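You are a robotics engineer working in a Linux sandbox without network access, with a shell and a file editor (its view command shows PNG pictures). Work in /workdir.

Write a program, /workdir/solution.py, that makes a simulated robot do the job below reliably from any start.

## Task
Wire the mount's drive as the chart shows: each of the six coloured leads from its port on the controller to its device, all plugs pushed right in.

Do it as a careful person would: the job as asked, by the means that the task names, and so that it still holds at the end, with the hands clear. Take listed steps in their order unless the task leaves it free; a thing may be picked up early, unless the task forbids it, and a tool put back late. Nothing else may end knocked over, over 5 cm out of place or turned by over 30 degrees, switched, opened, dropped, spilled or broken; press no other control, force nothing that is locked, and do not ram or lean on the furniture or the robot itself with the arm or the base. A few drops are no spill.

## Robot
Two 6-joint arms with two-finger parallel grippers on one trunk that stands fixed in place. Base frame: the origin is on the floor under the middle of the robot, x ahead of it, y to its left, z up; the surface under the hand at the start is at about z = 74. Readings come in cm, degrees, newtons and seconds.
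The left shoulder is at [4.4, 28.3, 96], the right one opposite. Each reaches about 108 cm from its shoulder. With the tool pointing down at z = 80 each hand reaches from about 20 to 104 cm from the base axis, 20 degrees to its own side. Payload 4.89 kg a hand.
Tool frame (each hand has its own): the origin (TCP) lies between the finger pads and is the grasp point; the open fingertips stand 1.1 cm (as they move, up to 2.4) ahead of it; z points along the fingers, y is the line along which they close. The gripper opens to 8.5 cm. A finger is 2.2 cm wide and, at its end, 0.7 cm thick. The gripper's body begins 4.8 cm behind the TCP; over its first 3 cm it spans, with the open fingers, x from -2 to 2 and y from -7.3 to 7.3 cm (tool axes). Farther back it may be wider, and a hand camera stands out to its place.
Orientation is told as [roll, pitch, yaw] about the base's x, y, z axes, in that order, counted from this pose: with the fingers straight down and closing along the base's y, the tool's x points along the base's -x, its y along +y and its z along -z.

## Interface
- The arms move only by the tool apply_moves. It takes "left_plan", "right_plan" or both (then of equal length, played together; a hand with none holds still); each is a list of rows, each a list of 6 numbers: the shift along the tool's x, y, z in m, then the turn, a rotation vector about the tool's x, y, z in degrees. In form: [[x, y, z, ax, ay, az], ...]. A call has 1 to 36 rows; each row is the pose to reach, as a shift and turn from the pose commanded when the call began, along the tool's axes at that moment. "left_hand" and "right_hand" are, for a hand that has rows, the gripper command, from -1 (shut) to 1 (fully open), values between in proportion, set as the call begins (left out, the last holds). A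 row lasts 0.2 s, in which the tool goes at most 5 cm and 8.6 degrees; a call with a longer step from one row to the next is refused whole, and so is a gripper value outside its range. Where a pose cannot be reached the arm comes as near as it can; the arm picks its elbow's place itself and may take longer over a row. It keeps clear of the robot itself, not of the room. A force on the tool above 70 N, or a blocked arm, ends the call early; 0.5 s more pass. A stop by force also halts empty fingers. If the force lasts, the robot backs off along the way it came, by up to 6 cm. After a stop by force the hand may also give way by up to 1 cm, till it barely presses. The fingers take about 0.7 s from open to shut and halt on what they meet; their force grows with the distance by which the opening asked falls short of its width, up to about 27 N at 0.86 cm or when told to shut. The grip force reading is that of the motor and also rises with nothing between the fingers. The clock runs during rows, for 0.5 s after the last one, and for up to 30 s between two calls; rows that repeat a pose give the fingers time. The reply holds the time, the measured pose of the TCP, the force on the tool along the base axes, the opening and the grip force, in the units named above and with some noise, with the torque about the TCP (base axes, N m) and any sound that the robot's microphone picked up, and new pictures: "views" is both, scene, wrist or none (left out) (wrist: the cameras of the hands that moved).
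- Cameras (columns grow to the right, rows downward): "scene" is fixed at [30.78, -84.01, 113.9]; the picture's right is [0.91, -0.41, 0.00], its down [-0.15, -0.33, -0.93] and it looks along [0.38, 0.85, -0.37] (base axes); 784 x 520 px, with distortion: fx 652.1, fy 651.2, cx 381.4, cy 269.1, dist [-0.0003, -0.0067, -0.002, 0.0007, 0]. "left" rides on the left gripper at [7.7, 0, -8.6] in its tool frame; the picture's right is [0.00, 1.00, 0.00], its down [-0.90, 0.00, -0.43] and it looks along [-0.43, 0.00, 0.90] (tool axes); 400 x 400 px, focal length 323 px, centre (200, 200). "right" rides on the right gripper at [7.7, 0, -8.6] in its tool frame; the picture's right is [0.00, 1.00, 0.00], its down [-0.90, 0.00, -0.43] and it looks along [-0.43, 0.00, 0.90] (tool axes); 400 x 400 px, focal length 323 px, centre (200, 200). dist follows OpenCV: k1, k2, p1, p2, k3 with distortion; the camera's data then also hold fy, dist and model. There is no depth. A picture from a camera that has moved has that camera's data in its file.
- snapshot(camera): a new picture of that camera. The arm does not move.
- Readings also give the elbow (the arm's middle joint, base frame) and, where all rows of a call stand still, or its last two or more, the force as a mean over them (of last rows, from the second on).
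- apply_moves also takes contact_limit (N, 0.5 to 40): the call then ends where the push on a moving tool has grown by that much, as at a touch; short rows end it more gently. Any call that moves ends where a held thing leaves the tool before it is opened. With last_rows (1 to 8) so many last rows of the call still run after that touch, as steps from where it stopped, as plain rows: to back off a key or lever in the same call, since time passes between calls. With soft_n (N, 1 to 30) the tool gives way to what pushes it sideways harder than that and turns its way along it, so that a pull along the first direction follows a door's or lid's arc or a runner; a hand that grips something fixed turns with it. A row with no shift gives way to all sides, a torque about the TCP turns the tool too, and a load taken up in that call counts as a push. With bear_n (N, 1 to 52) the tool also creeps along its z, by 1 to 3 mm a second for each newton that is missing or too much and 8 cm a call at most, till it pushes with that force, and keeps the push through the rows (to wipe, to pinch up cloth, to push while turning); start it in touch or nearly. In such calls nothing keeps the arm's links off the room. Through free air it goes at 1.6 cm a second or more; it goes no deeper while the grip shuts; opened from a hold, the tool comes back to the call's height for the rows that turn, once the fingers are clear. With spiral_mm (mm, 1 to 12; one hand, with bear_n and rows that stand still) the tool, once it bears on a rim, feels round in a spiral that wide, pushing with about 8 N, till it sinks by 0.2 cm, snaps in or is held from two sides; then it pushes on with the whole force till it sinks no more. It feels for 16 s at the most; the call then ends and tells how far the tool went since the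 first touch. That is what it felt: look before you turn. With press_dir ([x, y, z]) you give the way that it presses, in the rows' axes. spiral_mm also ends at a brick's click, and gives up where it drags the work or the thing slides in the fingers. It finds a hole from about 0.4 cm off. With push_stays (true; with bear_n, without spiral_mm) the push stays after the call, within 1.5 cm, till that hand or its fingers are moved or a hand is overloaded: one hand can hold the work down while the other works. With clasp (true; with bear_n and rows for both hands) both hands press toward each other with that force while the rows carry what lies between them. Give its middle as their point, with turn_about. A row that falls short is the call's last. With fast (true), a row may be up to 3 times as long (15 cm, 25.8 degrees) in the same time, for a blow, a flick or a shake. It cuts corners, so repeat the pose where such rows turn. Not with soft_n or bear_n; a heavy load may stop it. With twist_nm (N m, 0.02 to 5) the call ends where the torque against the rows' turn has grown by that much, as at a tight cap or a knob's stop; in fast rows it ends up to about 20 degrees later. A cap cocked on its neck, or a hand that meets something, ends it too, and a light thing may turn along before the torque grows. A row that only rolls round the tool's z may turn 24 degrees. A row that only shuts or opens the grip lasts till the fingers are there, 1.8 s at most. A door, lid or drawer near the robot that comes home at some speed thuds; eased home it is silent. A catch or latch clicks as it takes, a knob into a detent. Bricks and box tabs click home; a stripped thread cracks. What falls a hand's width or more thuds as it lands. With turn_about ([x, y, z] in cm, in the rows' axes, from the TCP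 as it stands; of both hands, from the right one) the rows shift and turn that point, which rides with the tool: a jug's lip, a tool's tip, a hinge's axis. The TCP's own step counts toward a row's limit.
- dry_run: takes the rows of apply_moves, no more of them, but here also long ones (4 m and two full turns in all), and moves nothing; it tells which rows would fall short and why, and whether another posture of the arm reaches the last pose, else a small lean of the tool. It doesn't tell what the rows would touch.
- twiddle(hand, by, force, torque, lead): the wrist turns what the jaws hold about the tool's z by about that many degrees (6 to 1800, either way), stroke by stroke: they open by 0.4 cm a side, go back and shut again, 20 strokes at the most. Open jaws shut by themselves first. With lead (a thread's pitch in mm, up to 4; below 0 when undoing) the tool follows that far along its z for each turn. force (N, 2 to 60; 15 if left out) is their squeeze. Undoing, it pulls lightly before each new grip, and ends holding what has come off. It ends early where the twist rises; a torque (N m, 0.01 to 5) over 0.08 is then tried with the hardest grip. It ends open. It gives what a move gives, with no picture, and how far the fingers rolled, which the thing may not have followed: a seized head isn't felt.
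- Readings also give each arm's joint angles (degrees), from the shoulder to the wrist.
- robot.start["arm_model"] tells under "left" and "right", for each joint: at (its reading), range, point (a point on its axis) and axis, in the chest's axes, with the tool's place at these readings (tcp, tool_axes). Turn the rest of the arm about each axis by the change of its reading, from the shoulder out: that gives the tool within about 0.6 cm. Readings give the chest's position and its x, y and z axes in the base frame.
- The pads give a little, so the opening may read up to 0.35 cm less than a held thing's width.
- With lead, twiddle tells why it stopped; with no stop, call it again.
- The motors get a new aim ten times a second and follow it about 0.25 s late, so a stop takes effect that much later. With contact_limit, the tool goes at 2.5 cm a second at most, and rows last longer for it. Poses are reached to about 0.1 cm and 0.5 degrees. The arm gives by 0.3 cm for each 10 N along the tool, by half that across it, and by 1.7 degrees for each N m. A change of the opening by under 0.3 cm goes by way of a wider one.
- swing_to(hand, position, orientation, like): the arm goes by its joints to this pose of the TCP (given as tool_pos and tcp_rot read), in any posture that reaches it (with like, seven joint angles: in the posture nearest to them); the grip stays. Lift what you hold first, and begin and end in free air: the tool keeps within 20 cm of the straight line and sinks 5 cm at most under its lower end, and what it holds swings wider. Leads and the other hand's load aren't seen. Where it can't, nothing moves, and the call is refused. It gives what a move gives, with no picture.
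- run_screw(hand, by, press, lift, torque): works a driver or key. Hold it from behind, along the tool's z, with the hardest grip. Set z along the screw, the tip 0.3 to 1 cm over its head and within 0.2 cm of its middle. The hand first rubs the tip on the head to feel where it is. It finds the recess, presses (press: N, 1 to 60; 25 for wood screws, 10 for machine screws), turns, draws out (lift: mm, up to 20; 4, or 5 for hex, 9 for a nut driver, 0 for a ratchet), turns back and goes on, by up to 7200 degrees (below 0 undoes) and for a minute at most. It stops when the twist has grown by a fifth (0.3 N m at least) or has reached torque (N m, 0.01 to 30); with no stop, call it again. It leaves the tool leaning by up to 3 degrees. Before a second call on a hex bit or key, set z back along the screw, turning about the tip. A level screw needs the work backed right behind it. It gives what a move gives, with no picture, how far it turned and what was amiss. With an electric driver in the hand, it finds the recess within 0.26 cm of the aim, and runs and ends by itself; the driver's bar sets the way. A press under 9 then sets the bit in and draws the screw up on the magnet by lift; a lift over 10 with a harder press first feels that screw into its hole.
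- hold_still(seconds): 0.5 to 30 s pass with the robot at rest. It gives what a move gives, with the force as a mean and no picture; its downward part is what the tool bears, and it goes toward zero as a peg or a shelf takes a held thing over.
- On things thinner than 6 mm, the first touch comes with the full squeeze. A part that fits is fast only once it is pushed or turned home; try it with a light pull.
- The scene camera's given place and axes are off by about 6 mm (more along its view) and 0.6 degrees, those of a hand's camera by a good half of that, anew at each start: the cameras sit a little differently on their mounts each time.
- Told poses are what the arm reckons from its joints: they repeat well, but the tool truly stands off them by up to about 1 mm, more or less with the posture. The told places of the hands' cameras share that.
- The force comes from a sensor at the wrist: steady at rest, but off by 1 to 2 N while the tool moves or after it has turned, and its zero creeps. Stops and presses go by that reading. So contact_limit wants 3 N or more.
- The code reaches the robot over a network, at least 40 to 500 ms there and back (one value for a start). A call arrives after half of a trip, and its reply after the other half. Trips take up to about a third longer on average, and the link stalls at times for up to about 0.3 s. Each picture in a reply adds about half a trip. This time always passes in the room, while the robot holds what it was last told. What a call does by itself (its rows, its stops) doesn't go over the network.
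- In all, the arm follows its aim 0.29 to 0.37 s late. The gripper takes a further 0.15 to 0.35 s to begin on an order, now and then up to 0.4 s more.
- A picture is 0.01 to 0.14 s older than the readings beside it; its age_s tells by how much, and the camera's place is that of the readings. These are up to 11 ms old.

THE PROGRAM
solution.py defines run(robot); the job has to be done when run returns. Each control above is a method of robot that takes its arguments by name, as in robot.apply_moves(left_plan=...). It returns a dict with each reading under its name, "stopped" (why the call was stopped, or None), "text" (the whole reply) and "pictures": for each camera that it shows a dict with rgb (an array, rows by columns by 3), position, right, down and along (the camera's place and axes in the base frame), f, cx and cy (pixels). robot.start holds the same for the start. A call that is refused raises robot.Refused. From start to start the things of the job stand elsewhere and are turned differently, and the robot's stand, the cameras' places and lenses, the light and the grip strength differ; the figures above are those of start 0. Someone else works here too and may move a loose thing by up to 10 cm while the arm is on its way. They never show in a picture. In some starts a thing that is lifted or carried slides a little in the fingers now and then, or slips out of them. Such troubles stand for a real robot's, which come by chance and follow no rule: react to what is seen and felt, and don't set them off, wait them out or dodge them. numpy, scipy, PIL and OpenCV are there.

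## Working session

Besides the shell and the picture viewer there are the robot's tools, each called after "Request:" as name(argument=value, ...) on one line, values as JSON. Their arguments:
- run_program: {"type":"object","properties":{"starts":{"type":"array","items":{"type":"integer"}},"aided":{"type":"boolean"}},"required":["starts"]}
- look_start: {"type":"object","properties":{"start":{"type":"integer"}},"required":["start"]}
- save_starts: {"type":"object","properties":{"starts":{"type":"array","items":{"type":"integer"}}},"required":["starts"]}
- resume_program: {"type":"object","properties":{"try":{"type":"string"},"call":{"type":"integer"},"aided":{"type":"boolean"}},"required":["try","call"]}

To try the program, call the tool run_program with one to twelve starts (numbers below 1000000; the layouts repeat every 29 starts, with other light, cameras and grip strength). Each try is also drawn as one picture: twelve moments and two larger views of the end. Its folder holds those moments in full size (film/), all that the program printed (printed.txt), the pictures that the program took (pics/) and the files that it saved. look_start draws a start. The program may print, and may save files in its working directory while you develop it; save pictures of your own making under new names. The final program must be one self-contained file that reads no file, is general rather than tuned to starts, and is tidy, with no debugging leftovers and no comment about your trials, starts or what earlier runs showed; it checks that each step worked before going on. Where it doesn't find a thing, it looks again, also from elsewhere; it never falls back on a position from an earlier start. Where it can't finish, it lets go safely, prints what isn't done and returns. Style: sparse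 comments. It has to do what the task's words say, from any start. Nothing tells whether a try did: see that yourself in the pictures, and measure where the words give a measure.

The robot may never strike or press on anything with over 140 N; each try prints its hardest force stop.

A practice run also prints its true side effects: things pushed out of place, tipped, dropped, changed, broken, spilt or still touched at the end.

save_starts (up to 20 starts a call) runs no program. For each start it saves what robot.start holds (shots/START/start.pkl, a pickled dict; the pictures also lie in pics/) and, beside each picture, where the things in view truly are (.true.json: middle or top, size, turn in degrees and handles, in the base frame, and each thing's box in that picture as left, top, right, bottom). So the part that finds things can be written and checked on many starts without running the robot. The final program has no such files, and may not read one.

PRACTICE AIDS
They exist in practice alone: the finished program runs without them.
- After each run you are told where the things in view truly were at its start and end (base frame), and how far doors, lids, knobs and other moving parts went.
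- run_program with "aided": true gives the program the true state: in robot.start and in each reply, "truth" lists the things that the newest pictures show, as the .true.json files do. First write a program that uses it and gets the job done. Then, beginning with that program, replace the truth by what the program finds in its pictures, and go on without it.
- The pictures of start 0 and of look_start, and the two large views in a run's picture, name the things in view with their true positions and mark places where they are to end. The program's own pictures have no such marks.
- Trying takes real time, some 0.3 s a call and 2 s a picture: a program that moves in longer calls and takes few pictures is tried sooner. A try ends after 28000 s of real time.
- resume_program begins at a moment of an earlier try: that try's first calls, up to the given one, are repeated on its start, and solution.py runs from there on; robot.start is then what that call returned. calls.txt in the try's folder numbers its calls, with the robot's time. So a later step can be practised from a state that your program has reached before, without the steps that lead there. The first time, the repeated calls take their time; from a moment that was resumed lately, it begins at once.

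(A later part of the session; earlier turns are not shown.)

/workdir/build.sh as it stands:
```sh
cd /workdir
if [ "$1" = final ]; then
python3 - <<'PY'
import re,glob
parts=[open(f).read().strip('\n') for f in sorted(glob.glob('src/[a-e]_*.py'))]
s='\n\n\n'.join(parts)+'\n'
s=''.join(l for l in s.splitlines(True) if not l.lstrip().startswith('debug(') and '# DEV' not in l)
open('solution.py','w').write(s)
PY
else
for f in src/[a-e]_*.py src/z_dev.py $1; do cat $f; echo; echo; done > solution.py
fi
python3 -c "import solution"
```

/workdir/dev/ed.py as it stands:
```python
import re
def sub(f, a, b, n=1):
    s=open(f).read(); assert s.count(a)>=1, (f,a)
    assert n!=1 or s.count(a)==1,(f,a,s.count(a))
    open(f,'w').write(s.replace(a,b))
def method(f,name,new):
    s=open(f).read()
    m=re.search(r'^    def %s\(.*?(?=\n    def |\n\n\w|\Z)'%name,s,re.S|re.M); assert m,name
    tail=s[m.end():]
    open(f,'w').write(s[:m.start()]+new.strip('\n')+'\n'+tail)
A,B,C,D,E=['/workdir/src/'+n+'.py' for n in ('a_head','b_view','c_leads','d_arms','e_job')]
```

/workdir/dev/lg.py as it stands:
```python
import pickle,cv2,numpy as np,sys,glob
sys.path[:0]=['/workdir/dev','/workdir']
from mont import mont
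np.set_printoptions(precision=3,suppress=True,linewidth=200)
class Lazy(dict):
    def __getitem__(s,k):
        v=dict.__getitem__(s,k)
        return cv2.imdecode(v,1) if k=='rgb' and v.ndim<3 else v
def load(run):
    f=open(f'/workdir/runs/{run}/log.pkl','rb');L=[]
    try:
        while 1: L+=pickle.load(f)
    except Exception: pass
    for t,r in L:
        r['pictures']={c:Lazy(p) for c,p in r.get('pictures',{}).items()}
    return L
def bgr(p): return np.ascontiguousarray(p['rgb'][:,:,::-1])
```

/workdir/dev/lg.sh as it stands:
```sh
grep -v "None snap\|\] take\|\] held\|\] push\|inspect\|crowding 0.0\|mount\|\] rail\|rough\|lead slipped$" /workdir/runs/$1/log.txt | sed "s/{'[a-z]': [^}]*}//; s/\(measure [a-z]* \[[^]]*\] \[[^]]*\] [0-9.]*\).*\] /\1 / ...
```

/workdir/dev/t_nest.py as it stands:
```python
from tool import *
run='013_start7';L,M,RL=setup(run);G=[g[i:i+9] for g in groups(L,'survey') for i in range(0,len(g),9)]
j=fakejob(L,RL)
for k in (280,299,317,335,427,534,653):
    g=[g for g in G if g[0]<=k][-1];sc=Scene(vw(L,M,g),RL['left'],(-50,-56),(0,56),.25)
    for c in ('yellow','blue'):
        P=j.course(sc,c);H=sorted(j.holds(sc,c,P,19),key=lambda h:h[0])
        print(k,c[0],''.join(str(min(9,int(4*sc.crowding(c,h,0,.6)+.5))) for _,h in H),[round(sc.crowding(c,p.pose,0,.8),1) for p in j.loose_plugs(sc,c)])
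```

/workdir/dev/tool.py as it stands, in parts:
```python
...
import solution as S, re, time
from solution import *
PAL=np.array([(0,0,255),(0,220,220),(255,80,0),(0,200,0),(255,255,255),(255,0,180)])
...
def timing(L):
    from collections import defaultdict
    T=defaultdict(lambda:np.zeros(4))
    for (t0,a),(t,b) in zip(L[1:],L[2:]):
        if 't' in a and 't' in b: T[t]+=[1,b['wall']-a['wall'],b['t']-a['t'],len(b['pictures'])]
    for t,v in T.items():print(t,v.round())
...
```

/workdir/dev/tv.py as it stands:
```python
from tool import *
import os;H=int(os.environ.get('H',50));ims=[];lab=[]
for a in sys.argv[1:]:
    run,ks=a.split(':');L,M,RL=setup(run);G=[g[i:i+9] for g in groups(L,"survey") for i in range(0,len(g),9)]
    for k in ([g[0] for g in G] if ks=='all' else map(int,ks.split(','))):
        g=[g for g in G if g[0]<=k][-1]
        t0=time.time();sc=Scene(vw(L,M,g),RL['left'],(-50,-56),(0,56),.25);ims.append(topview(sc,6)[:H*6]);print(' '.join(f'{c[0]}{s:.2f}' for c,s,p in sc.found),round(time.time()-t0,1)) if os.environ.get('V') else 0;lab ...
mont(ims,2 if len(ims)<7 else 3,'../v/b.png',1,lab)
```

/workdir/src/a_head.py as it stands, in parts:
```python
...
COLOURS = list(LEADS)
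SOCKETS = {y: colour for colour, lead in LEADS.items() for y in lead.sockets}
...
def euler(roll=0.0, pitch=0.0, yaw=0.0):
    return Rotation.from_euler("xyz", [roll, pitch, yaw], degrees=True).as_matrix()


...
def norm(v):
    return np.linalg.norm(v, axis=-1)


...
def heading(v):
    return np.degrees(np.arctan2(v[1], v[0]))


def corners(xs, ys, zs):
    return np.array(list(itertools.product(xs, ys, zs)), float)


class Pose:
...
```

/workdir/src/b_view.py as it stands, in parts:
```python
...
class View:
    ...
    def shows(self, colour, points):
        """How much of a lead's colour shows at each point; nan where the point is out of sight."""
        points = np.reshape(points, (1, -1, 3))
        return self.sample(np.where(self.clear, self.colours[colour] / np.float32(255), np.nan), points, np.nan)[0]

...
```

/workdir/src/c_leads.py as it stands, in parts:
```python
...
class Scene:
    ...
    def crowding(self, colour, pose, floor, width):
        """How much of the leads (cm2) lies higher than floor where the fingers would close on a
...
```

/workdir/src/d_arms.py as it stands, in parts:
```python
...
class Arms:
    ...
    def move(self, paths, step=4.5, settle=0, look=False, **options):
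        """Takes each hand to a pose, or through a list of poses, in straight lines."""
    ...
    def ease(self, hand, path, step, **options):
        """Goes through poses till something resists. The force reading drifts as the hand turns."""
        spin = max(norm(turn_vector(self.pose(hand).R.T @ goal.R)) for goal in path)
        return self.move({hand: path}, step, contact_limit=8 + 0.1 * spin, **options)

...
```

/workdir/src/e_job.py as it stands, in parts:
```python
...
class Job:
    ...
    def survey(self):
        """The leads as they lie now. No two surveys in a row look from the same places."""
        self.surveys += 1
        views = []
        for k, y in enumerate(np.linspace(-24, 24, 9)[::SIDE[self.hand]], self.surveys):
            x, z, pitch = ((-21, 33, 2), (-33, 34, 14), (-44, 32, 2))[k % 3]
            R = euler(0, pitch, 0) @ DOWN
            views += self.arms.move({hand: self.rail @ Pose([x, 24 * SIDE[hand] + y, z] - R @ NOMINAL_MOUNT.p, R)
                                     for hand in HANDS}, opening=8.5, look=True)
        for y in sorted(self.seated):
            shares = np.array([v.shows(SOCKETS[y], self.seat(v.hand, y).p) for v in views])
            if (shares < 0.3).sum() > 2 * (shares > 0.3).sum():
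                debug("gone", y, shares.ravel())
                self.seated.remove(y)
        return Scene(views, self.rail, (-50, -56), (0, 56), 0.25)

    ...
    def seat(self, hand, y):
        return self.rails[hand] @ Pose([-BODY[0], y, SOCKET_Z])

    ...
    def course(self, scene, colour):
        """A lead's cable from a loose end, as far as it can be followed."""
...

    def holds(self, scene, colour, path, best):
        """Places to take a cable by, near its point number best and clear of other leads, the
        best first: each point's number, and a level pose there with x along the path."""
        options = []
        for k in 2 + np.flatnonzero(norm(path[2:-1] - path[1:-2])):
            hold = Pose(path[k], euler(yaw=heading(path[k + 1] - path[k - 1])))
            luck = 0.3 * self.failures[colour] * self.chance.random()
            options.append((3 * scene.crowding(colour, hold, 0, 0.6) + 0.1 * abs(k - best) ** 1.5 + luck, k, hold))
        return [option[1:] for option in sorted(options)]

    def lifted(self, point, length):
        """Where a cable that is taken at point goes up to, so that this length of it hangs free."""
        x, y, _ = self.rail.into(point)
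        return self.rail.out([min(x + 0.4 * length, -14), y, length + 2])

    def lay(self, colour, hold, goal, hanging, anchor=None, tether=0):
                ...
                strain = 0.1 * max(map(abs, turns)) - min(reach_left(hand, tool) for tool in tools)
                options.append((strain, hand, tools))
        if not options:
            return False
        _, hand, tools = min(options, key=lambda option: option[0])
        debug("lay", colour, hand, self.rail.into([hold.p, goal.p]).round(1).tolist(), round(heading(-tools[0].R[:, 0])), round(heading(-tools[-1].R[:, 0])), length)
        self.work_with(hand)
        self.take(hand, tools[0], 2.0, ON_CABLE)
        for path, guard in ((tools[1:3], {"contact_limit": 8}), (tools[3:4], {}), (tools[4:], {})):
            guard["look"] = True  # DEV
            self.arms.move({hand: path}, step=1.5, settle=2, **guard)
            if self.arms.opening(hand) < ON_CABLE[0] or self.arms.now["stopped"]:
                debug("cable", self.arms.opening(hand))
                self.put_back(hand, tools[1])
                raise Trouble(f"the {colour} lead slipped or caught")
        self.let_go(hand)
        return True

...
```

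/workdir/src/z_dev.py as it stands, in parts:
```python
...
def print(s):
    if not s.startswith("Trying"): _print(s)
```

```bash
cd /workdir/dev; cat > nat.sh <<'EOF'
for d in /workdir/runs/$1_*; do echo "== $(basename $d) lays $(grep -c '] lay ' $d/log.txt) faults $(grep -c FAULT $d/log.txt) $(tail -1 $d/log.txt | cut -d' ' -f2-)"; grep "TROUBLE\|gone\|Error\|  ! \|push False" $d/log.txt | grep -v "None snap\|FAULT\|/drop\|TROUBLE the lead slipped$\|slipped out" | sed 's/TROUBLE the //; s/  */ /g; s/stopped in row//; s/None \[\]//; s/ plug did not lie//' | cut -c1-${2:-75} | tr '\n' ' '; echo; done
EOF
sh nat.sh 014; python3 stats.py 014 | grep -v "^yaw\|^pitch\|^crowd\|pad err\|rim"
```

```text
== 014_start15 lays 15 faults 12 real 3496.914 cpu 85.551 MB 300
[399] green plug is not right in [417] ! carry/ease  1 (right hand): FORCE  [439] green free [680] red free 
== 014_start18 lays 18 faults 14 real 3732.444 cpu 98.797 MB 297
[241] white plug is not right in [331] white free [784] purple free [828] purple plug is not right in [846] purple free 
== 014_start20 lays 17 faults 8 real 3414.793 cpu 90.669 MB 297
[272] yellow free [482] white free [618] yellow free [640] yellow plug is not right in [686] yellow free [739] white plug is not right in [762] white free [785] white free [808] white free 
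== 014_start22 lays 20 faults 15 real 3492.521 cpu 96.129 MB 297
[599] blue plug is not right in [617] ! carry/ease  1 (left hand): FORCE  [661] red plug is not right in [679] ! carry/ease  1 (left hand): FORCE  [701] red free [724] red free 
== 014_start23 lays 9 faults 4 real 2357.257 cpu 61.252 MB 305

== 014_start25 lays 12 faults 8 real 2757.698 cpu 70.093 MB 301
[216] green plug is not right in [238] green plug is not right in [256] green free 
== 014_start26 lays 18 faults 13 real 4000.399 cpu 99.773 MB 297
[274] blue free [361] green free [552] purple free [682] white plug is not right in [787] ! lay_end/lay  11 (left hand): FORCE  [791] yellow lead slipped or caught [810] ! lay_end/lay  11 (left hand): FORCE  [814] yellow lead slipped or caught [834] ! lay_end/lay None pop, pop [] [837] yellow free [846] gone 8.500 [nan nan 0. nan nan nan nan nan nan nan nan nan nan nan na [846] gone 32.500 [nan nan nan nan nan nan nan nan 0. nan nan nan nan nan 0 
== 014_start27 lays 17 faults 12 real 3285.431 cpu 85.386 MB 306
[325] green plug is not right in [380] green free [404] green plug is not right in [423] ! lay_end/lay  4 (right hand): FORCE  [425] green lead slipped or caught [448] green free [550] purple plug is not right in [796] red plug is not right in [818] red plug is not right in [836] red free 
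== 014_start7 lays 17 faults 12 real 3164.661 cpu 82.842 MB 297
[355] blue plug is not right in [378] blue free [423] blue free [790] red free 
rough 9 med 0.69 | low 0.63 014/20 0.66 014/22 0.67 014/25 | high 0.73 014/7 0.75 014/27 0.78 014/18
matches 18 med 2824.00 | low 1533.00 014/20 1637.00 014/25 1687.00 014/7 | high 3120.00 014/20 3524.00 014/15 3877.00 014/22
measure 193 med 0.97 | low 0.85 014/22[675]r 0.86 014/22[715]r 0.88 014/18[231]w | high 1.00 014/7[392]b 1.00 014/7[549]w 1.00 014/7[578]y
held sup 126 med 0.97 | low 0.75 014/27[699] 0.78 014/7[525] 0.78 014/27[791] | high 1.00 014/7[641] 1.00 014/7[672] 1.00 014/7[733]
slide 126 med 0.56 | low 0.03 014/18[917] 0.05 014/20[562] 0.06 014/15[252] | high 1.56 014/18[235] 1.81 014/7[234] 1.83 014/26[401]
opening 126 med 1.60 | low 1.58 014/20[144] 1.58 014/20[177] 1.58 014/20[290] | high 1.61 014/15[749] 1.61 014/15[801] 1.65 014/26[700]
push F 110 med 17.34 | low 12.01 014/7[817] 12.04 014/25[372] 12.11 014/27[769] | high 21.58 014/7[305] 21.61 014/27[677] 22.03 014/7[741]
push side 110 med 3.22 | low 0.34 014/26[503] 0.67 014/7[817] 1.24 014/23[396] | high 6.52 014/15[468] 6.93 014/26[442] 7.45 014/22[871]
gap 110 med -0.05 | low -0.12 014/18[618] -0.12 014/22[751] -0.12 014/7[681] | high 0.02 014/23[396] 0.03 014/15[727] 0.04 014/23[319]
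seated sup 126 med 1.00 | low 0.05 014/27[818]r 0.30 014/26[682]w 0.61 014/22[661]r | high 1.00 014/7[715]b 1.00 014/7[745]r 1.00 014/7[821]r
seated x 126 med -0.06 | low -0.14 014/22[755]b -0.13 014/18[470]b -0.12 014/20[402]b | high 1.10 014/25[216]g 9.00 014/26[682]w 9.00 014/27[818]r
insp sup 108 med 0.98 | low 0.83 014/15r 0.84 014/27b 0.87 014/26b | high 1.00 014/7w 1.00 014/7w 1.00 014/7y
insp x 108 med -0.04 | low -0.13 014/25p -0.13 014/15b -0.10 014/26b | high 0.01 014/15g 0.02 014/27y 0.04 014/7y
```

```bash
cd /workdir/dev; sh lg.sh 014_start15 395 420; sh lg.sh 014_start25 210 260; sh lg.sh 014_start26 760 850; grep -c "left the tool" ../runs/01[234]*/log.txt | grep -v ":0"; python3 tv.py 014_start26:781,803,826,846 014_start20:753,776
```

```text
[396] ! FAULT part 0.858
[399] seated green -16.500 1.083 1.000
[399] TROUBLE the green plug is not right in
[413] measure green [ -2.32 -16.44 3.15] [ 5.4 -7.5 0.3] 0.92 0.86
[417] ! carry/ease stopped in row 1 (right hand): FORCE None []
[417] ! FAULT drop 1.483
[213] ! FAULT part 0.837
[216] seated green -1.700 1.099 1.000
[216] TROUBLE the green plug is not right in
[230] measure green [-2.38 -1.77 3.17] [ 7.4 -7.1 2. ] 0.91 0.78
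[235] ! FAULT part 0.732
[238] seated green -1.700 0.857 0.974
[238] TROUBLE the green plug is not right in
[247] lay green right [[-6.5, -1.7, 2.8], [-26.0, -2.5, 0.4]] 8 75 6.000
[256] TROUBLE the green plug did not lie free
[760] measure yellow [-20.23 32.58 0.73] [ 4.6 -0.5 93.9] 0.95 0.92
[760] crowding 0.172
[764] ! FAULT drop 0.226
[768] TROUBLE the plug slipped out of the fingers
[782] measure yellow [-11.05 31.56 0.78] [ 2.1 2.8 61.9] 0.99 0.94
[782] crowding 1.957
[782] lay yellow left [[-14.9, 24.3, 0.8], [-24.0, 19.1, 0.4]] -122 -80 10.000
[787] ! lay_end/lay stopped in row 11 (left hand): FORCE None []
[787] cable 0.330
[791] TROUBLE the yellow lead slipped or caught
[805] measure yellow [-11.32 30.84 0.85] [ 2.5 7. 62.4] 1.00 0.94
[805] crowding 2.128
[805] lay yellow left [[-16.1, 22.0, 0.7], [-22.0, 13.1, 0.4]] -118 -80 12.000
[810] ! lay_end/lay stopped in row 11 (left hand): FORCE None []
[810] cable 0.330
[814] TROUBLE the yellow lead slipped or caught
[828] measure yellow [-11.77 30.27 0.89] [ 1.7 8.1 57.7] 1.00 0.92
[828] crowding 2.705
[828] lay yellow left [[-16.5, 22.5, 1.6], [-24.0, 15.1, 0.4]] -120 -80 11.000
[834] ! lay_end/lay None pop, pop []
[837] TROUBLE the yellow plug did not lie free
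[846] gone 8.500 [nan nan 0. nan nan nan nan nan nan nan nan nan nan nan nan nan nan nan]
[846] gone 32.500 [nan nan nan nan nan nan nan nan 0. nan nan nan nan nan 0. nan nan nan]
```

View /workdir/v/b.png

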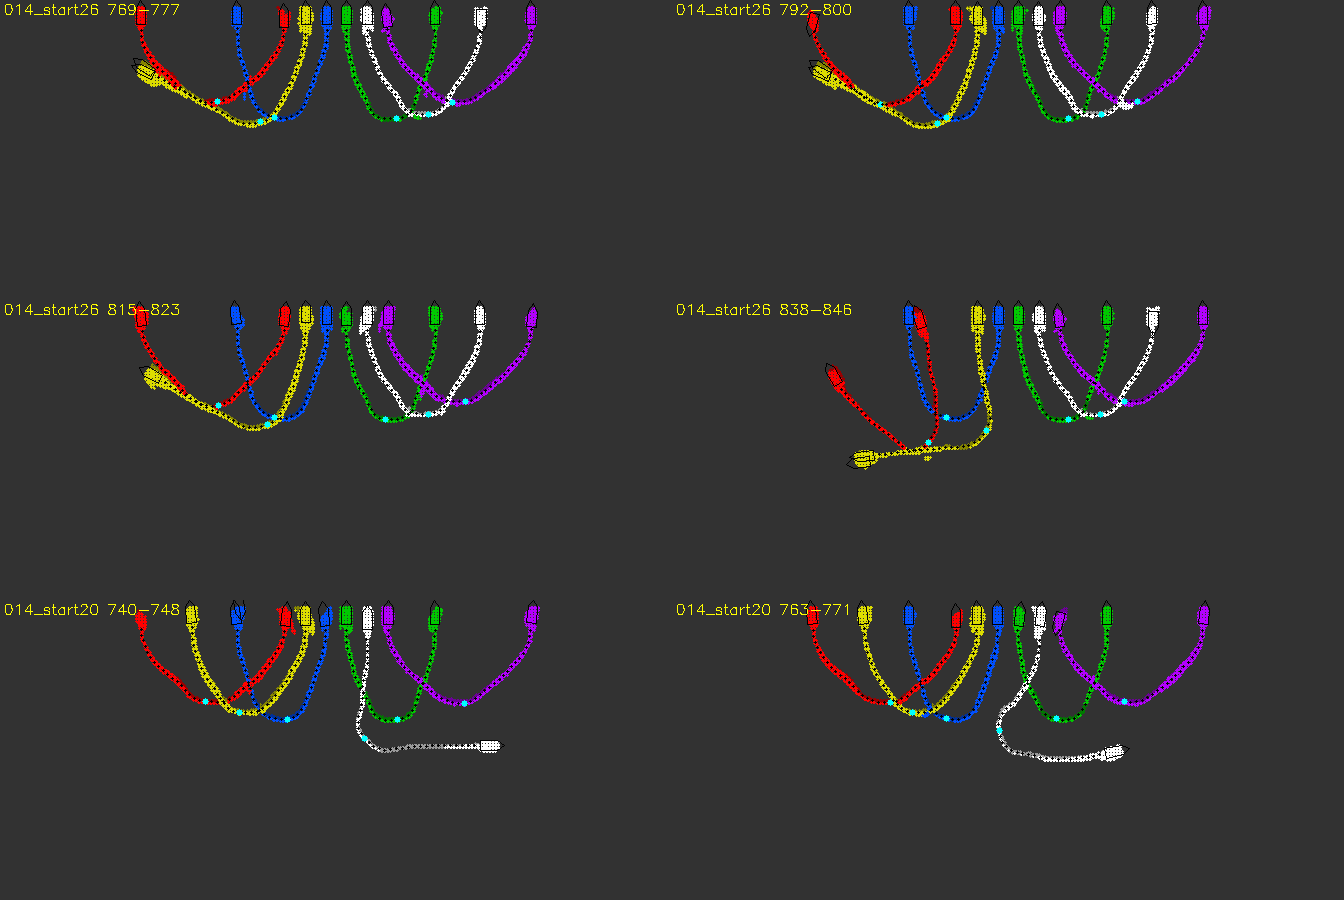

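```bash
cd /workdir/dev; python3 - <<'EOF'
from ed import *
method(E,'holds','''
    def holds(self, scene, colour, path, best):
        """Places to take a cable by, near its point number best and clear of other leads, the
        best first: each point's number, and a level pose there with x along the path."""
        others = np.vstack([self.course(scene, other) for other in COLOURS if other != colour])
        options = []
        for k in 2 + np.flatnonzero(norm(path[2:-1] - path[1:-2])):
            hold = Pose(path[k], euler(yaw=heading(path[k + 1] - path[k - 1])))
            hidden = 1.3 - norm((others - hold.p)[:, :2]).min(initial=1.3)
            luck = 0.3 * self.failures[colour] * self.chance.random()
            cost = 3 * scene.crowding(colour, hold, 0, 0.6) + 5 * hidden + 0.1 * abs(k - best) ** 1.5 + luck
            options.append((cost, k, hold))
        return [option[1:] for option in sorted(options)]
''')
sub(E,'''        for path, guard in ((tools[1:3], {"contact_limit": 8}), (tools[3:4], {}), (tools[4:], {})):
            guard["look"] = True  # DEV
            self.arms.move({hand: path}, step=1.5, settle=2, **guard)
''','''        for path in tools[1:3], tools[3:4], tools[4:]:
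            self.arms.ease(hand, path, 1.5, settle=2)
''')
sub(E,'''            shares = np.array([v.shows(SOCKETS[y], self.seat(v.hand, y).p) for v in views])
''','''            body = self.seat(self.hand, y).out(corners((-1, 0, 1), (0,), (0,)))
            shares = np.fmax.reduce([view.shows(SOCKETS[y], body) for view in views], 1)
''')
EOF
cd ..; sh build.sh; cd dev; sed -i 's/print(k,c\[0\],/print(k,c[0],j.holds(sc,c,P,19)[0][0],/' t_nest.py; python3 t_nest.py | cut -c1-50; sed -n '/    def lay(/,/def lay_in_lane/p' ../src/e_job.py | tail -16; grep -h '"lay\|lay_in_lane/lay' /dev/null; python3 - <<'EOF'
from tool import *
# force change over the last laying segment in earlier runs
out=[]
for run in glob.glob('/workdir/runs/014_*')[:5]:
    L=load(run.split('/')[-1])
    for k in range(1,len(L)-1):
        if L[k][0].endswith('/lay') and L[k+1][0].endswith('let_go'):
            h='left' if 'left_plan' in L[k][1]['args'] else 'right'
            out.append(norm(np.array(L[k][1][h+'_contact_force'])-L[k-1][1][h+'_contact_force']))
print(np.sort(out)[-8:],len(out))
EOF
```

```text
        if not options:
            return False
        _, hand, tools = min(options, key=lambda option: option[0])
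        debug("lay", colour, hand, self.rail.into([hold.p, goal.p]).round(1).tolist(), round(heading(-tools[0].R[:, 0])), round(heading(-tools[-1].R[:, 0])), length)
        self.work_with(hand)
        self.take(hand, tools[0], 2.0, ON_CABLE)
        for path in tools[1:3], tools[3:4], tools[4:]:
            self.arms.ease(hand, path, 1.5, settle=2)
            if self.arms.opening(hand) < ON_CABLE[0] or self.arms.now["stopped"]:
                debug("cable", self.arms.opening(hand))
                self.put_back(hand, tools[1])
                raise Trouble(f"the {colour} lead slipped or caught")
        self.let_go(hand)
        return True

    def lay_in_lane(self, scene, colour, lane):Traceback (most recent call last):
  File "/workdir/dev/t_nest.py", line 8, in <module>
    print(k,c[0],j.holds(sc,c,P,19)[0][0],''.join(str(min(9,int(4*sc.crowding(c,h,0,.6)+.5))) for _,h in H),[round(sc.crowding(c,p.pose,0,.8),1) for p in j.loose_plugs(sc,c)])
    ~~~~~^^^^^^^^^^^^^^^^^^^^^^^^^^^^^^^^^^^^^^^^^^^^^^^^^^^^^^^^^^^^^^^^^^^^^^^^^^^^^^^^^^^^^^^^^^^^^^^^^^^^^^^^^^^^^^^^^^^^^^^^^^^^^^^^^^^^^^^^^^^^^^^^^^^^^^^^^^^^^^^^^^^^^^
TypeError: print() takes 1 positional argument but 5 were given
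Traceback (most recent call last):
  File "<stdin>", line 10, in <module>
TypeError: print() takes 1 positional argument but 2 were given
```

```bash
cd /workdir/dev; sed -i 's/^from solution import \*$/from solution import *\nfrom builtins import print/' tool.py; python3 t_nest.py | cut -c1-50; python3 - <<'EOF'
from tool import *
out=[]
for run in glob.glob('/workdir/runs/014_*')[:5]:
    L=load(run.split('/')[-1])
    for k in range(1,len(L)-1):
        if L[k][0].endswith('/lay') and L[k+1][0].endswith('let_go'):
            h='left' if 'left_plan' in L[k][1]['args'] else 'right'
            out.append(norm(np.array(L[k][1][h+'_contact_force'])-L[k-1][1][h+'_contact_force']))
print(np.sort(out)[-8:],len(out))
timing(load('012_start29'))
EOF
```

```text
280 y 19 9976654210013420000000000000000000 [3.6, 
280 b 19 0000000000000000000002566666666666 [0.0, 
299 y 30 9999999975100014799999987531000000 [4.2, 
299 b 25 99999999999976667899999776 [4.3]
317 y 23 6666666653100169986310246766679999 [2.2, 
317 b 28 9989987765556899986666777666556669 [2.4, 
335 y 23 9999999999400134586210157999876668 [2.3, 
335 b 23 7999999999999778999997887799999866 [2.8, 
427 y 26 9999999999999998899999842102466532 [0.3, 
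427 b 15 9999999400000013689999999987889984 [0.0, 
534 y 19 9997777678987665555 [0.7]
534 b 20 7666676310001222110000000000000289 [1.6, 
653 y 10 9986555556676655566788889976665555 [2.1]
653 b 16 6665567630000014799994344333434899 [4.0, 
[1.42 1.44 1.46 1.49 1.54 1.62 1.62 1.67] 56
run/locate_rail [2. 5. 5. 4.]
run/calibrate [10. 29. 27. 20.]
run/locate_sockets [ 5. 15. 12. 10.]
wire/survey [144. 388. 366. 288.]
work_with/park [18. 72. 79.  0.]
lay/lower_onto [12. 33. 38.  0.]
lay_in_lane/lay [ 25. 335. 164.  18.]
lay/let_go [ 6. 18. 13.  0.]
let_go/rise [18. 31. 34. 12.]
connect/look_closely [ 48. 115. 130.  48.]
pick/lower_onto [24. 51. 70.  0.]
connect/pick [12. 26. 23. 12.]
plug_in/carry [ 12. 327. 189.  12.]
plug_in/place [24. 52. 40.  0.]
plug_in/push [ 93. 193. 161.   0.]
connect/let_go [12. 19. 23.  0.]
wire/inspect [ 6. 13. 14. 12.]
run/park [1. 3. 5. 0.]
```

Request:
run_program(starts=[116,117,119,122,124,126,127,128,130,135])

```text
start 116: the program ran to its end; ended at 2173 s after 627 calls; force stops 0; side effects: none; picture: runs/015_start116/film.png
truly, at the start (base frame, cm): red lead middle [54.8, 16.8, 74.3]; red plug middle [66.2, 14.3, 74.7], turned -118.0 degrees; red plug middle [63.2, 8.7, 74.7], turned -118.0 degrees; yellow lead middle [62.4, 20.3, 74.3]; yellow plug middle [71.7, 22.5, 74.7], turned -66.0 degrees; yellow plug middle [74.3, 16.7, 74.7], turned -66.0 degrees; blue lead middle [63.0, -11.8, 74.4]; blue plug middle [74.1, -6.8, 74.7], turned -79.0 degrees; blue plug middle [74.5, -13.1, 74.7], turned -82.0 degrees; green lead middle [62.3, 2.8, 74.3]; green plug middle [74.1, 4.6, 74.7], turned -97.0 degrees; green plug middle [73.4, -1.7, 74.7], turned -97.0 degrees; white lead middle [53.5, -40.9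, 74.3]; white plug middle [61.2, -32.1, 74.7], turned -57.0 degrees; white plug middle [64.7, -37.4, 74.7], turned -57.0 degrees; purple lead middle [58.1, -17.9, 74.4]
truly, at the end (base frame, cm): red lead middle [68.5, 14.5, 76.0]; red plug middle [78.1, 2.5, 77.4], turned -90.0 degrees; yellow lead middle [68.3, 10.6, 75.8]; yellow plug middle [78.2, 18.0, 77.4], turned -90.0 degrees; yellow plug middle [78.2, -0.9, 77.4], turned -90.0 degrees; blue lead middle [67.3, 3.0, 75.7]; blue plug middle [78.3, 10.5, 77.4], turned -90.0 degrees; blue plug middle [78.3, -4.3, 77.4], turned -90.0 degrees; green lead middle [67.3, -15.0, 75.7]; green plug middle [78.3, -7.7, 77.4], turned -90.0 degrees; green plug middle [78.3, -22.5, 77.4], turned -90.0 degrees; white lead middle [67.7, -20.5, 75.7]; white plug middle [78.1, -11.1, 77.4], turned -90.0 degrees; white plug middle [78.1, -30.0, 77.4], turned -90.0 degrees; purple lead middle [68.8, -26.3, 75.6]; purple plug middle [78.3, -14.5, 77.4], turned -90.0 degrees
12 of 12 plugs are right in.

start 117: the program ran to its end; ended at 1629 s after 519 calls; force stops 0; side effects: none; picture: runs/015_start117/film.png
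truly, at the start (base frame, cm): red lead middle [60.9, 11.0, 74.3]; red plug middle [72.5, 16.3, 74.7], turned -72.0 degrees; red plug middle [71.6, 9.0, 74.7], turned -78.0 degrees; yellow lead middle [54.6, 28.5, 74.3]; yellow plug middle [66.1, 25.3, 74.7], turned -121.0 degrees; yellow plug middle [62.8, 19.8, 74.7], turned -121.0 degrees; blue lead middle [57.2, -11.5, 74.3]; blue plug middle [69.0, -10.6, 74.7], turned -101.0 degrees; blue plug middle [67.7, -16.9, 74.7], turned -101.0 degrees; green lead middle [60.0, -0.8, 74.3]; green plug middle [69.7, 3.4, 74.7], turned -87.0 degrees; green plug middle [72.8, -0.8, 74.7], turned -82.0 degrees; white lead middle [54.5, -41.9, 74.3]; white plug middle [62.7, -33.5, 74.7], turned -60.0 degrees; white plug middle [65.9, -39.1, 74.7], turned -60.0 degrees; purple lead middle [59.8, -24.3, 74.3]
truly, at the end (base frame, cm): red lead middle [68.5, 14.6, 75.7]; red plug middle [78.1, 26.5, 77.4], turned -90.0 degrees; red plug middle [78.1, 2.6, 77.4], turned -92.0 degrees; yellow lead middle [67.7, 8.5, 75.8]; yellow plug middle [78.3, 18.0, 77.4], turned -90.0 degrees; yellow plug middle [78.2, -0.9, 77.4], turned -90.0 degrees; blue lead middle [67.4, 3.1, 75.5]; blue plug middle [78.2, 10.5, 77.4], turned -90.0 degrees; blue plug middle [78.2, -4.3, 77.4], turned -89.0 degrees; green lead middle [67.3, -15.1, 75.6]; green plug middle [78.3, -7.7, 77.4], turned -90.0 degrees; green plug middle [78.3, -22.5, 77.4], turned -90.0 degrees; white lead middle [67.7, -20.5, 75.8]; white plug middle [78.1, -11.1, 77.4], turned -90.0 degrees; white plug middle [78.1, -30.0, 77.4], turned -90.0 degrees; purple lead middle [68.5, -26.5, 75.7]
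12 of 12 plugs are right in.

start 119: the program ran to its end; ended at 1542 s after 527 calls; force stops 0; side effects: none; picture: runs/015_start119/film.png
truly, at the start (base frame, cm): red lead middle [63.2, 3.9, 74.4]; red plug middle [74.8, 6.8, 74.7], turned -92.0 degrees; red plug middle [74.1, -1.3, 74.7], turned -100.0 degrees; yellow lead middle [68.0, 31.1, 74.3]; yellow plug middle [79.4, 27.6, 74.7], turned -123.0 degrees; yellow plug middle [76.0, 22.2, 74.7], turned -123.0 degrees; blue lead middle [73.1, -14.7, 74.3]; blue plug middle [83.1, -8.2, 74.7], turned -73.0 degrees; blue plug middle [85.0, -14.3, 74.7], turned -73.0 degrees; green lead middle [71.3, -1.9, 74.3]; green plug middle [81.3, 4.0, 74.7], turned -83.0 degrees; green plug middle [83.7, -2.4, 74.7], turned -76.0 degrees; white lead middle [73.0, -32.8, 74.3]; white plug middle [84.6, -34.1, 74.7], turned -112.0 degrees; white plug middle [82.2, -40.0, 74.7], turned -112.0 degrees; purple lead middle [64.5, -26.4, 74.4]
truly, at the end (base frame, cm): red lead middle [78.5, 14.6, 75.8]; red plug middle [88.1, 26.5, 77.4], turned -90.0 degrees; red plug middle [88.1, 2.6, 77.4], turned -91.0 degrees; yellow lead middle [77.7, 8.5, 75.8]; yellow plug middle [88.2, 18.0, 77.4], turned -90.0 degrees; yellow plug middle [88.3, -0.9, 77.4], turned -90.0 degrees; blue lead middle [77.3, 3.2, 75.6]; blue plug middle [88.2, 10.5, 77.4], turned -90.0 degrees; blue plug middle [88.2, -4.3, 77.4], turned -89.0 degrees; green lead middle [77.3, -15.1, 75.5]; green plug middle [88.3, -7.7, 77.4], turned -90.0 degrees; green plug middle [88.3, -22.5, 77.4], turned -90.0 degrees; white lead middle [77.7, -20.4, 75.7]; white plug middle [88.1, -11.1, 77.4], turned -90.0 degrees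; white plug middle [88.1, -29.9, 77.4], turned -90.0 degrees; purple lead middle [78.5, -26.4, 75.9]
12 of 12 plugs are right in.

start 122: the program ran to its end; ended at 1456 s after 504 calls; force stops 0; side effects: none; picture: runs/015_start122/film.png
truly, at the start (base frame, cm): red lead middle [55.6, 9.1, 74.3]; red plug middle [66.8, 12.5, 74.7], turned -89.0 degrees; red plug middle [66.9, 6.1, 74.7], turned -89.0 degrees; yellow lead middle [61.9, 16.4, 74.3]; yellow plug middle [71.2, 22.5, 74.7], turned -62.0 degrees; yellow plug middle [74.2, 16.9, 74.7], turned -62.0 degrees; blue lead middle [59.2, -18.7, 74.3]; blue plug middle [70.6, -15.4, 74.7], turned -90.0 degrees; blue plug middle [70.6, -21.8, 74.7], turned -90.0 degrees; green lead middle [62.1, -8.2, 74.3]; green plug middle [72.3, -2.0, 74.7], turned -74.0 degrees; green plug middle [74.0, -8.2, 74.7], turned -74.0 degrees; white lead middle [58.4, -39.2, 74.3]; white plug middle [70.0, -37.5, 74.7], turned -97.0 degrees; white plug middle [69.2, -43.9, 74.7], turned -97.0 degrees; purple lead middle [57.4, -26.7, 74.3]
truly, at the end (base frame, cm): red lead middle [68.5, 9.5, 76.0]; red plug middle [78.1, 21.5, 77.4], turned -90.0 degrees; red plug middle [78.1, -2.5, 77.4], turned -90.0 degrees; yellow lead middle [67.9, 4.5, 75.6]; yellow plug middle [78.2, 13.0, 77.4], turned -90.0 degrees; yellow plug middle [78.3, -5.8, 77.4], turned -90.0 degrees; blue lead middle [67.3, -1.9, 75.7]; blue plug middle [78.2, 5.5, 77.4], turned -90.0 degrees; blue plug middle [78.3, -9.3, 77.4], turned -90.0 degrees; green lead middle [67.3, -20.0, 75.7]; green plug middle [78.3, -12.7, 77.4], turned -90.0 degrees; white lead middle [67.7, -25.5, 75.6]; white plug middle [78.1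, -16.1, 77.4], turned -90.0 degrees; white plug middle [78.1, -35.0, 77.4], turned -90.0 degrees; purple lead middle [68.5, -31.4, 76.0]; purple plug middle [78.3, -19.5, 77.4], turned -90.0 degrees
12 of 12 plugs are right in.

start 124: the program ran to its end; ended at 1493 s after 503 calls; force stops 0; side effects: none; picture: runs/015_start124/film.png
truly, at the start (base frame, cm): red lead middle [60.9, 4.4, 74.4]; red plug middle [71.7, 8.9, 74.7], turned -83.0 degrees; red plug middle [72.5, 2.6, 74.7], turned -83.0 degrees; yellow lead middle [64.3, 15.5, 74.3]; yellow plug middle [72.2, 24.4, 74.7], turned -57.0 degrees; yellow plug middle [75.7, 19.0, 74.7], turned -57.0 degrees; blue lead middle [63.2, -18.9, 74.3]; blue plug middle [73.5, -13.0, 74.7], turned -76.0 degrees; blue plug middle [75.0, -19.2, 74.7], turned -76.0 degrees; green lead middle [68.4, 1.4, 74.3]; green plug middle [79.7, 5.2, 74.7], turned -87.0 degrees; green plug middle [80.1, -1.2, 74.7], turned -87.0 degrees; white lead middle [65.5, -39.2, 74.3]; white plug middle [77.2, -39.1, 74.7], turned -105.0 degrees; white plug middle [75.6, -45.3, 74.7], turned -105.0 degrees; purple lead middle [62.1, -28.2, 74.3]
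truly, at the end (base frame, cm): red lead middle [73.5, 9.5, 75.9]; red plug middle [83.1, -2.5, 77.4], turned -90.0 degrees; yellow lead middle [72.7, 3.5, 75.8]; yellow plug middle [83.2, 13.0, 77.4], turned -90.0 degrees; yellow plug middle [83.3, -5.9, 77.4], turned -90.0 degrees; blue lead middle [72.3, -1.9, 75.6]; blue plug middle [83.2, 5.5, 77.4], turned -90.0 degrees; blue plug middle [83.3, -9.2, 77.4], turned -90.0 degrees; green lead middle [72.3, -20.2, 75.7]; green plug middle [83.3, -12.7, 77.4], turned -89.0 degrees; green plug middle [83.3, -27.5, 77.4], turned -90.0 degrees; white lead middle [72.7, -25.5, 75.6]; white plug middle [83.0, -16.1, 77.4], turned -89.0 degrees; white plug middle [83.1, -35.0, 77.4], turned -90.0 degrees; purple lead middle [73.5, -31.4, 76.0]; purple plug middle [83.3, -19.5, 77.4], turned -90.0 degrees
12 of 12 plugs are right in.

start 126: the program ran to its end; ended at 2267 s after 670 calls; force stops 0; side effects: none; picture: runs/015_start126/film.png
truly, at the start (base frame, cm): red lead middle [57.4, 11.1, 74.4]; red plug middle [68.3, 12.9, 74.7], turned -101.0 degrees; red plug middle [69.0, 7.1, 74.7], turned -96.0 degrees; yellow lead middle [61.3, 19.5, 74.4]; yellow plug middle [69.5, 28.0, 74.7], turned -57.0 degrees; yellow plug middle [72.9, 22.6, 74.7], turned -61.0 degrees; blue lead middle [57.5, -12.8, 74.3]; blue plug middle [69.3, -11.3, 74.7], turned -98.0 degrees; blue plug middle [68.4, -17.7, 74.7], turned -98.0 degrees; green lead middle [55.8, 0.8, 74.3]; green plug middle [67.7, 0.9, 74.7], turned -105.0 degrees; green plug middle [66.1, -5.3, 74.7], turned -105.0 degrees; white lead middle [48.0, -28.7, 74.3]; white plug middle [59.4, -25.8, 74.7], turned -92.0 degrees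; white plug middle [59.2, -32.2, 74.7], turned -92.0 degrees; purple lead middle [63.2, -27.5, 74.3]
truly, at the end (base frame, cm): red lead middle [68.6, 14.7, 75.8]; red plug middle [78.1, 2.5, 77.4], turned -90.0 degrees; yellow lead middle [67.7, 8.5, 75.8]; yellow plug middle [78.2, -0.9, 77.4], turned -90.0 degrees; blue lead middle [67.3, 3.3, 75.6]; blue plug middle [78.2, 10.5, 77.4], turned -90.0 degrees; blue plug middle [78.3, -4.2, 77.4], turned -90.0 degrees; green lead middle [67.4, -15.1, 75.5]; green plug middle [78.3, -7.7, 77.4], turned -90.0 degrees; green plug middle [78.3, -22.5, 77.4], turned -90.0 degrees; white lead middle [67.7, -20.4, 75.9]; white plug middle [78.1, -11.1, 77.4], turned -90.0 degrees; white plug middle [78.1, -29.9, 77.4], turned -90.0 degrees; purple lead middle [68.6, -26.0, 75.9]; purple plug middle [78.3, -14.5, 77.4], turned -89.0 degrees; purple plug middle [78.3, -38.5, 77.4], turned -90.0 degrees
12 of 12 plugs are right in.

start 127: the program ran to its end; ended at 1501 s after 501 calls; force stops 0; side effects: none; picture: runs/015_start127/film.png
truly, at the start (base frame, cm): red lead middle [57.8, 3.0, 74.4]; red plug middle [69.4, 1.7, 74.7], turned -109.0 degrees; red plug middle [67.2, -3.9, 74.7], turned -113.0 degrees; yellow lead middle [56.0, 12.6, 74.3]; yellow plug middle [67.5, 14.8, 74.7], turned -92.0 degrees; yellow plug middle [67.3, 8.4, 74.7], turned -98.0 degrees; blue lead middle [61.1, -14.2, 74.3]; blue plug middle [72.8, -12.4, 74.7], turned -97.0 degrees; blue plug middle [72.0, -18.8, 74.7], turned -97.0 degrees; green lead middle [64.8, 2.1, 74.3]; green plug middle [76.5, 1.1, 74.7], turned -112.0 degrees; green plug middle [74.6, -5.0, 74.7], turned -110.0 degrees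; white lead middle [64.4, -42.4, 74.3]; white plug middle [75.5, -38.5, 74.7], turned -87.0 degrees; white plug middle [75.9, -44.9, 74.7], turned -87.0 degrees; purple lead middle [58.3, -29.5, 74.3]
truly, at the end (base frame, cm): red lead middle [73.5, 9.5, 75.9]; red plug middle [83.1, 21.5, 77.4], turned -90.0 degrees; red plug middle [83.1, -2.5, 77.4], turned -90.0 degrees; yellow lead middle [72.7, 3.5, 75.7]; yellow plug middle [83.2, 13.0, 77.4], turned -90.0 degrees; yellow plug middle [83.2, -5.9, 77.4], turned -89.0 degrees; blue lead middle [72.3, -1.8, 75.6]; blue plug middle [83.2, 5.5, 77.4], turned -90.0 degrees; blue plug middle [83.3, -9.3, 77.4], turned -90.0 degrees; green lead middle [72.3, -20.0, 75.7]; green plug middle [83.3, -12.7, 77.4], turned -90.0 degrees; green plug middle [83.3, -27.5, 77.4], turned -90.0 degrees; white lead middle [72.7, -25.6, 75.6]; white plug middle [83.1, -16.0, 77.4], turned -90.0 degrees; white plug middle [83.1, -35.0, 77.4], turned -90.0 degrees; purple lead middle [73.5, -31.4, 76.0]
12 of 12 plugs are right in.

start 128: the program ran to its end; ended at 1628 s after 539 calls; force stops 0; side effects: none; picture: runs/015_start128/film.png
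truly, at the start (base frame, cm): red lead middle [56.5, 12.7, 74.3]; red plug middle [66.9, 18.1, 74.7], turned -79.0 degrees; red plug middle [68.2, 11.8, 74.7], turned -79.0 degrees; yellow lead middle [57.6, 29.9, 74.3]; yellow plug middle [69.4, 28.6, 74.7], turned -112.0 degrees; yellow plug middle [67.0, 22.6, 74.7], turned -112.0 degrees; blue lead middle [59.0, -10.6, 74.3]; blue plug middle [70.6, -8.4, 74.7], turned -95.0 degrees; blue plug middle [70.1, -14.7, 74.7], turned -95.0 degrees; green lead middle [56.6, 3.4, 74.3]; green plug middle [68.6, 2.7, 74.7], turned -109.0 degrees; green plug middle [66.5, -3.4, 74.7], turned -109.0 degrees; white lead middle [51.5, -27.8, 74.3]; white plug middle [62.7, -31.1, 74.7], turned -123.0 degrees; white plug middle [59.3, -36.6, 74.7], turned -122.0 degrees; purple lead middle [62.6, -31.0, 74.3]
truly, at the end (base frame, cm): red lead middle [68.5, 14.5, 75.9]; red plug middle [78.1, 26.5, 77.4], turned -90.0 degrees; red plug middle [78.1, 2.5, 77.4], turned -90.0 degrees; yellow lead middle [67.7, 8.6, 75.7]; yellow plug middle [78.2, 18.0, 77.4], turned -90.0 degrees; yellow plug middle [78.3, -0.9, 77.4], turned -90.0 degrees; blue lead middle [67.3, 3.1, 75.6]; blue plug middle [78.2, 10.5, 77.4], turned -90.0 degrees; blue plug middle [78.3, -4.3, 77.4], turned -90.0 degrees; green lead middle [67.3, -15.2, 75.7]; green plug middle [78.3, -7.7, 77.4], turned -90.0 degrees; green plug middle [78.3, -22.5, 77.4], turned -90.0 degrees; white lead middle [67.7, -20.5, 75.6]; white plug middle [78.1, -11.1, 77.4], turned -90.0 degrees; white plug middle [78.0, -30.0, 77.4], turned -90.0 degrees; purple lead middle [68.5, -26.4, 76.0]
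12 of 12 plugs are right in.

start 130: the program ran to its end; ended at 1565 s after 518 calls; force stops 0; side effects: none; picture: runs/015_start130/film.png
truly, at the start (base frame, cm): red lead middle [68.2, 14.0, 74.3]; red plug middle [79.7, 16.3, 74.7], turned -94.0 degrees; red plug middle [79.2, 9.9, 74.7], turned -94.0 degrees; yellow lead middle [61.2, 23.0, 74.3]; yellow plug middle [70.4, 30.5, 74.7], turned -66.0 degrees; yellow plug middle [73.0, 24.7, 74.7], turned -66.0 degrees; blue lead middle [63.2, -19.1, 74.4]; blue plug middle [70.1, -9.4, 74.7], turned -51.0 degrees; blue plug middle [74.1, -14.4, 74.7], turned -52.0 degrees; green lead middle [65.8, -2.7, 74.3]; green plug middle [76.1, 3.4, 74.7], turned -75.0 degrees; green plug middle [77.8, -2.8, 74.7], turned -75.0 degrees; white lead middle [62.1, -39.4, 74.3]; white plug middle [73.2, -35.6, 74.7], turned -87.0 degrees; white plug middle [73.6, -42.0, 74.7], turned -87.0 degrees; purple lead middle [60.9, -22.7, 74.4]
truly, at the end (base frame, cm): red lead middle [73.5, 14.5, 75.9]; red plug middle [83.1, 26.5, 77.4], turned -90.0 degrees; red plug middle [83.1, 2.5, 77.4], turned -90.0 degrees; yellow lead middle [72.7, 8.5, 75.7]; yellow plug middle [83.2, 18.0, 77.4], turned -90.0 degrees; yellow plug middle [83.3, -0.9, 77.4], turned -90.0 degrees; blue lead middle [72.3, 3.1, 75.6]; blue plug middle [83.3, 10.5, 77.4], turned -90.0 degrees; blue plug middle [83.2, -4.3, 77.4], turned -90.0 degrees; green lead middle [72.3, -15.1, 75.6]; green plug middle [83.3, -7.7, 77.4], turned -90.0 degrees; green plug middle [83.3, -22.5, 77.4], turned -90.0 degrees; white lead middle [72.7, -20.5, 75.9]; white plug middle [83.1, -11.1, 77.4], turned -90.0 degrees; white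 plug middle [83.1, -30.0, 77.4], turned -90.0 degrees; purple lead middle [73.6, -26.3, 75.9]
12 of 12 plugs are right in.

start 135: the program ran to its end; ended at 1939 s after 555 calls; force stops 0; side effects: none; picture: runs/015_start135/film.png
truly, at the start (base frame, cm): red lead middle [62.3, 1.4, 74.3]; red plug middle [71.8, 8.4, 74.7], turned -65.0 degrees; red plug middle [72.2, 5.8, 74.7], turned -48.0 degrees; yellow lead middle [73.1, 28.0, 74.3]; yellow plug middle [85.0, 27.7, 74.7], turned -107.0 degrees; yellow plug middle [83.1, 21.6, 74.7], turned -107.0 degrees; blue lead middle [68.4, -19.1, 74.3]; blue plug middle [77.9, -12.0, 74.7], turned -69.0 degrees; blue plug middle [80.2, -18.0, 74.7], turned -70.0 degrees; green lead middle [73.0, -3.0, 74.3]; green plug middle [84.0, 1.5, 74.7], turned -84.0 degrees; green plug middle [84.9, -4.9, 74.7], turned -83.0 degrees; white lead middle [64.1, -44.0, 74.3]; white plug middle [73.5, -37.0, 74.7], turned -69.0 degrees; white plug middle [75.8, -42.9, 74.7], turned -69.0 degrees; purple lead middle [70.9, -21.8, 74.4]
truly, at the end (base frame, cm): red lead middle [78.5, 9.5, 75.8]; red plug middle [88.1, 21.5, 77.4], turned -90.0 degrees; red plug middle [88.1, -2.4, 77.4], turned -91.0 degrees; yellow lead middle [77.7, 3.6, 75.8]; yellow plug middle [88.2, 13.0, 77.4], turned -90.0 degrees; yellow plug middle [88.3, -5.8, 77.4], turned -90.0 degrees; blue lead middle [77.4, -1.8, 76.0]; blue plug middle [88.2, -9.3, 77.4], turned 91.0 degrees; blue plug middle [88.2, 5.5, 77.4], turned 90.0 degrees; green lead middle [77.3, -20.0, 75.6]; green plug middle [88.3, -12.7, 77.4], turned -90.0 degrees; green plug middle [88.3, -27.5, 77.4], turned -90.0 degrees; white lead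 middle [77.7, -25.4, 75.8]; white plug middle [88.1, -16.1, 77.4], turned -90.0 degrees; white plug middle [88.1, -35.0, 77.4], turned -90.0 degrees; purple lead middle [78.6, -31.6, 75.9]
12 of 12 plugs are right in.
```

```bash
cd /workdir/dev; sed -i 's/\\|slipped out//' nat.sh; sh nat.sh 015; python3 stats.py 015 | grep -v "^yaw\|^pitch\|^crowd\|pad err\|rim"; python3 tv.py 015_start116:27,45,63,81,99,117,135,153,171,189,207,225,243,261,279
```

```text
== 015_start116 lays 13 faults 0 real 3037.287 cpu 63.937 MB 314
[177] ! lay/ease  10 (left hand): the arm was blocked (hand on something ou [181] yellow lead slipped or caught 
== 015_start117 lays 7 faults 0 real 1949.528 cpu 48.830 MB 294
[241] blue free 
== 015_start119 lays 7 faults 0 real 1928.923 cpu 48.821 MB 295
[243] green free 
== 015_start122 lays 6 faults 0 real 1875.262 cpu 46.527 MB 297

== 015_start124 lays 6 faults 0 real 1846.290 cpu 45.736 MB 304

== 015_start126 lays 15 faults 0 real 2963.525 cpu 70.989 MB 302
[387] green free 
== 015_start127 lays 6 faults 0 real 1873.205 cpu 46.718 MB 294

== 015_start128 lays 8 faults 0 real 2299.773 cpu 51.404 MB 305

== 015_start130 lays 7 faults 0 real 2053.917 cpu 49.184 MB 296

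== 015_start135 lays 9 faults 0 real 2521.049 cpu 56.441 MB 296

rough 10 med 0.71 | low 0.61 015/122 0.61 015/126 0.62 015/116 | high 0.73 015/124 0.73 015/135 0.77 015/119
matches 20 med 2647.00 | low 675.00 015/122 963.00 015/135 1940.00 015/127 | high 3380.00 015/128 3584.00 015/119 3808.00 015/135
measure 123 med 0.97 | low 0.88 015/119[350]w 0.90 015/122[204]w 0.91 015/126[433]r | high 1.00 015/127[326]y 1.00 015/127[387]p 1.00 015/130[439]w
held sup 120 med 0.97 | low 0.73 015/122[236] 0.75 015/117[502] 0.76 015/119[354] | high 1.00 015/135[414] 1.00 015/135[442] 1.00 015/135[472]
slide 120 med 0.55 | low 0.01 015/119[207] 0.02 015/128[490] 0.02 015/124[390] | high 1.57 015/117[321] 1.64 015/127[483] 1.74 015/127[144]
opening 120 med 1.60 | low 1.59 015/128[162] 1.59 015/128[192] 1.59 015/128[238] | high 1.60 015/130[443] 1.60 015/130[473] 1.60 015/130[501]
push F 120 med 17.32 | low 12.03 015/127[340] 12.10 015/135[239] 12.13 015/128[529] | high 21.31 015/124[492] 21.77 015/116[557] 22.04 015/124[306]
push side 120 med 3.52 | low 0.24 015/127[212] 0.60 015/126[659] 0.92 015/126[505] | high 6.47 015/128[500] 6.61 015/135[301] 6.75 015/124[492]
gap 120 med -0.06 | low -0.13 015/126[329] -0.13 015/122[244] -0.13 015/122[186] | high 0.01 015/135[301] 0.02 015/119[452] 0.03 015/124[432]
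seated sup 120 med 1.00 | low 0.94 015/116[592]r 0.95 015/126[449]r 0.95 015/126[570]y | high 1.00 015/135[486]y 1.00 015/135[517]p 1.00 015/135[548]p
seated x 120 med -0.06 | low -0.14 015/126[301]b -0.13 015/122[280]b -0.12 015/122[344]g | high 0.02 015/128[174]w 0.02 015/135[334]r 0.02 015/128[315]p
insp sup 120 med 0.97 | low 0.84 015/126r 0.85 015/124b 0.85 015/126r | high 1.00 015/135w 1.00 015/135w 1.00 015/135y
insp x 120 med -0.04 | low -0.10 015/122p -0.10 015/128b -0.10 015/130b | high 0.02 015/127r 0.03 015/124r 0.04 015/124y
```

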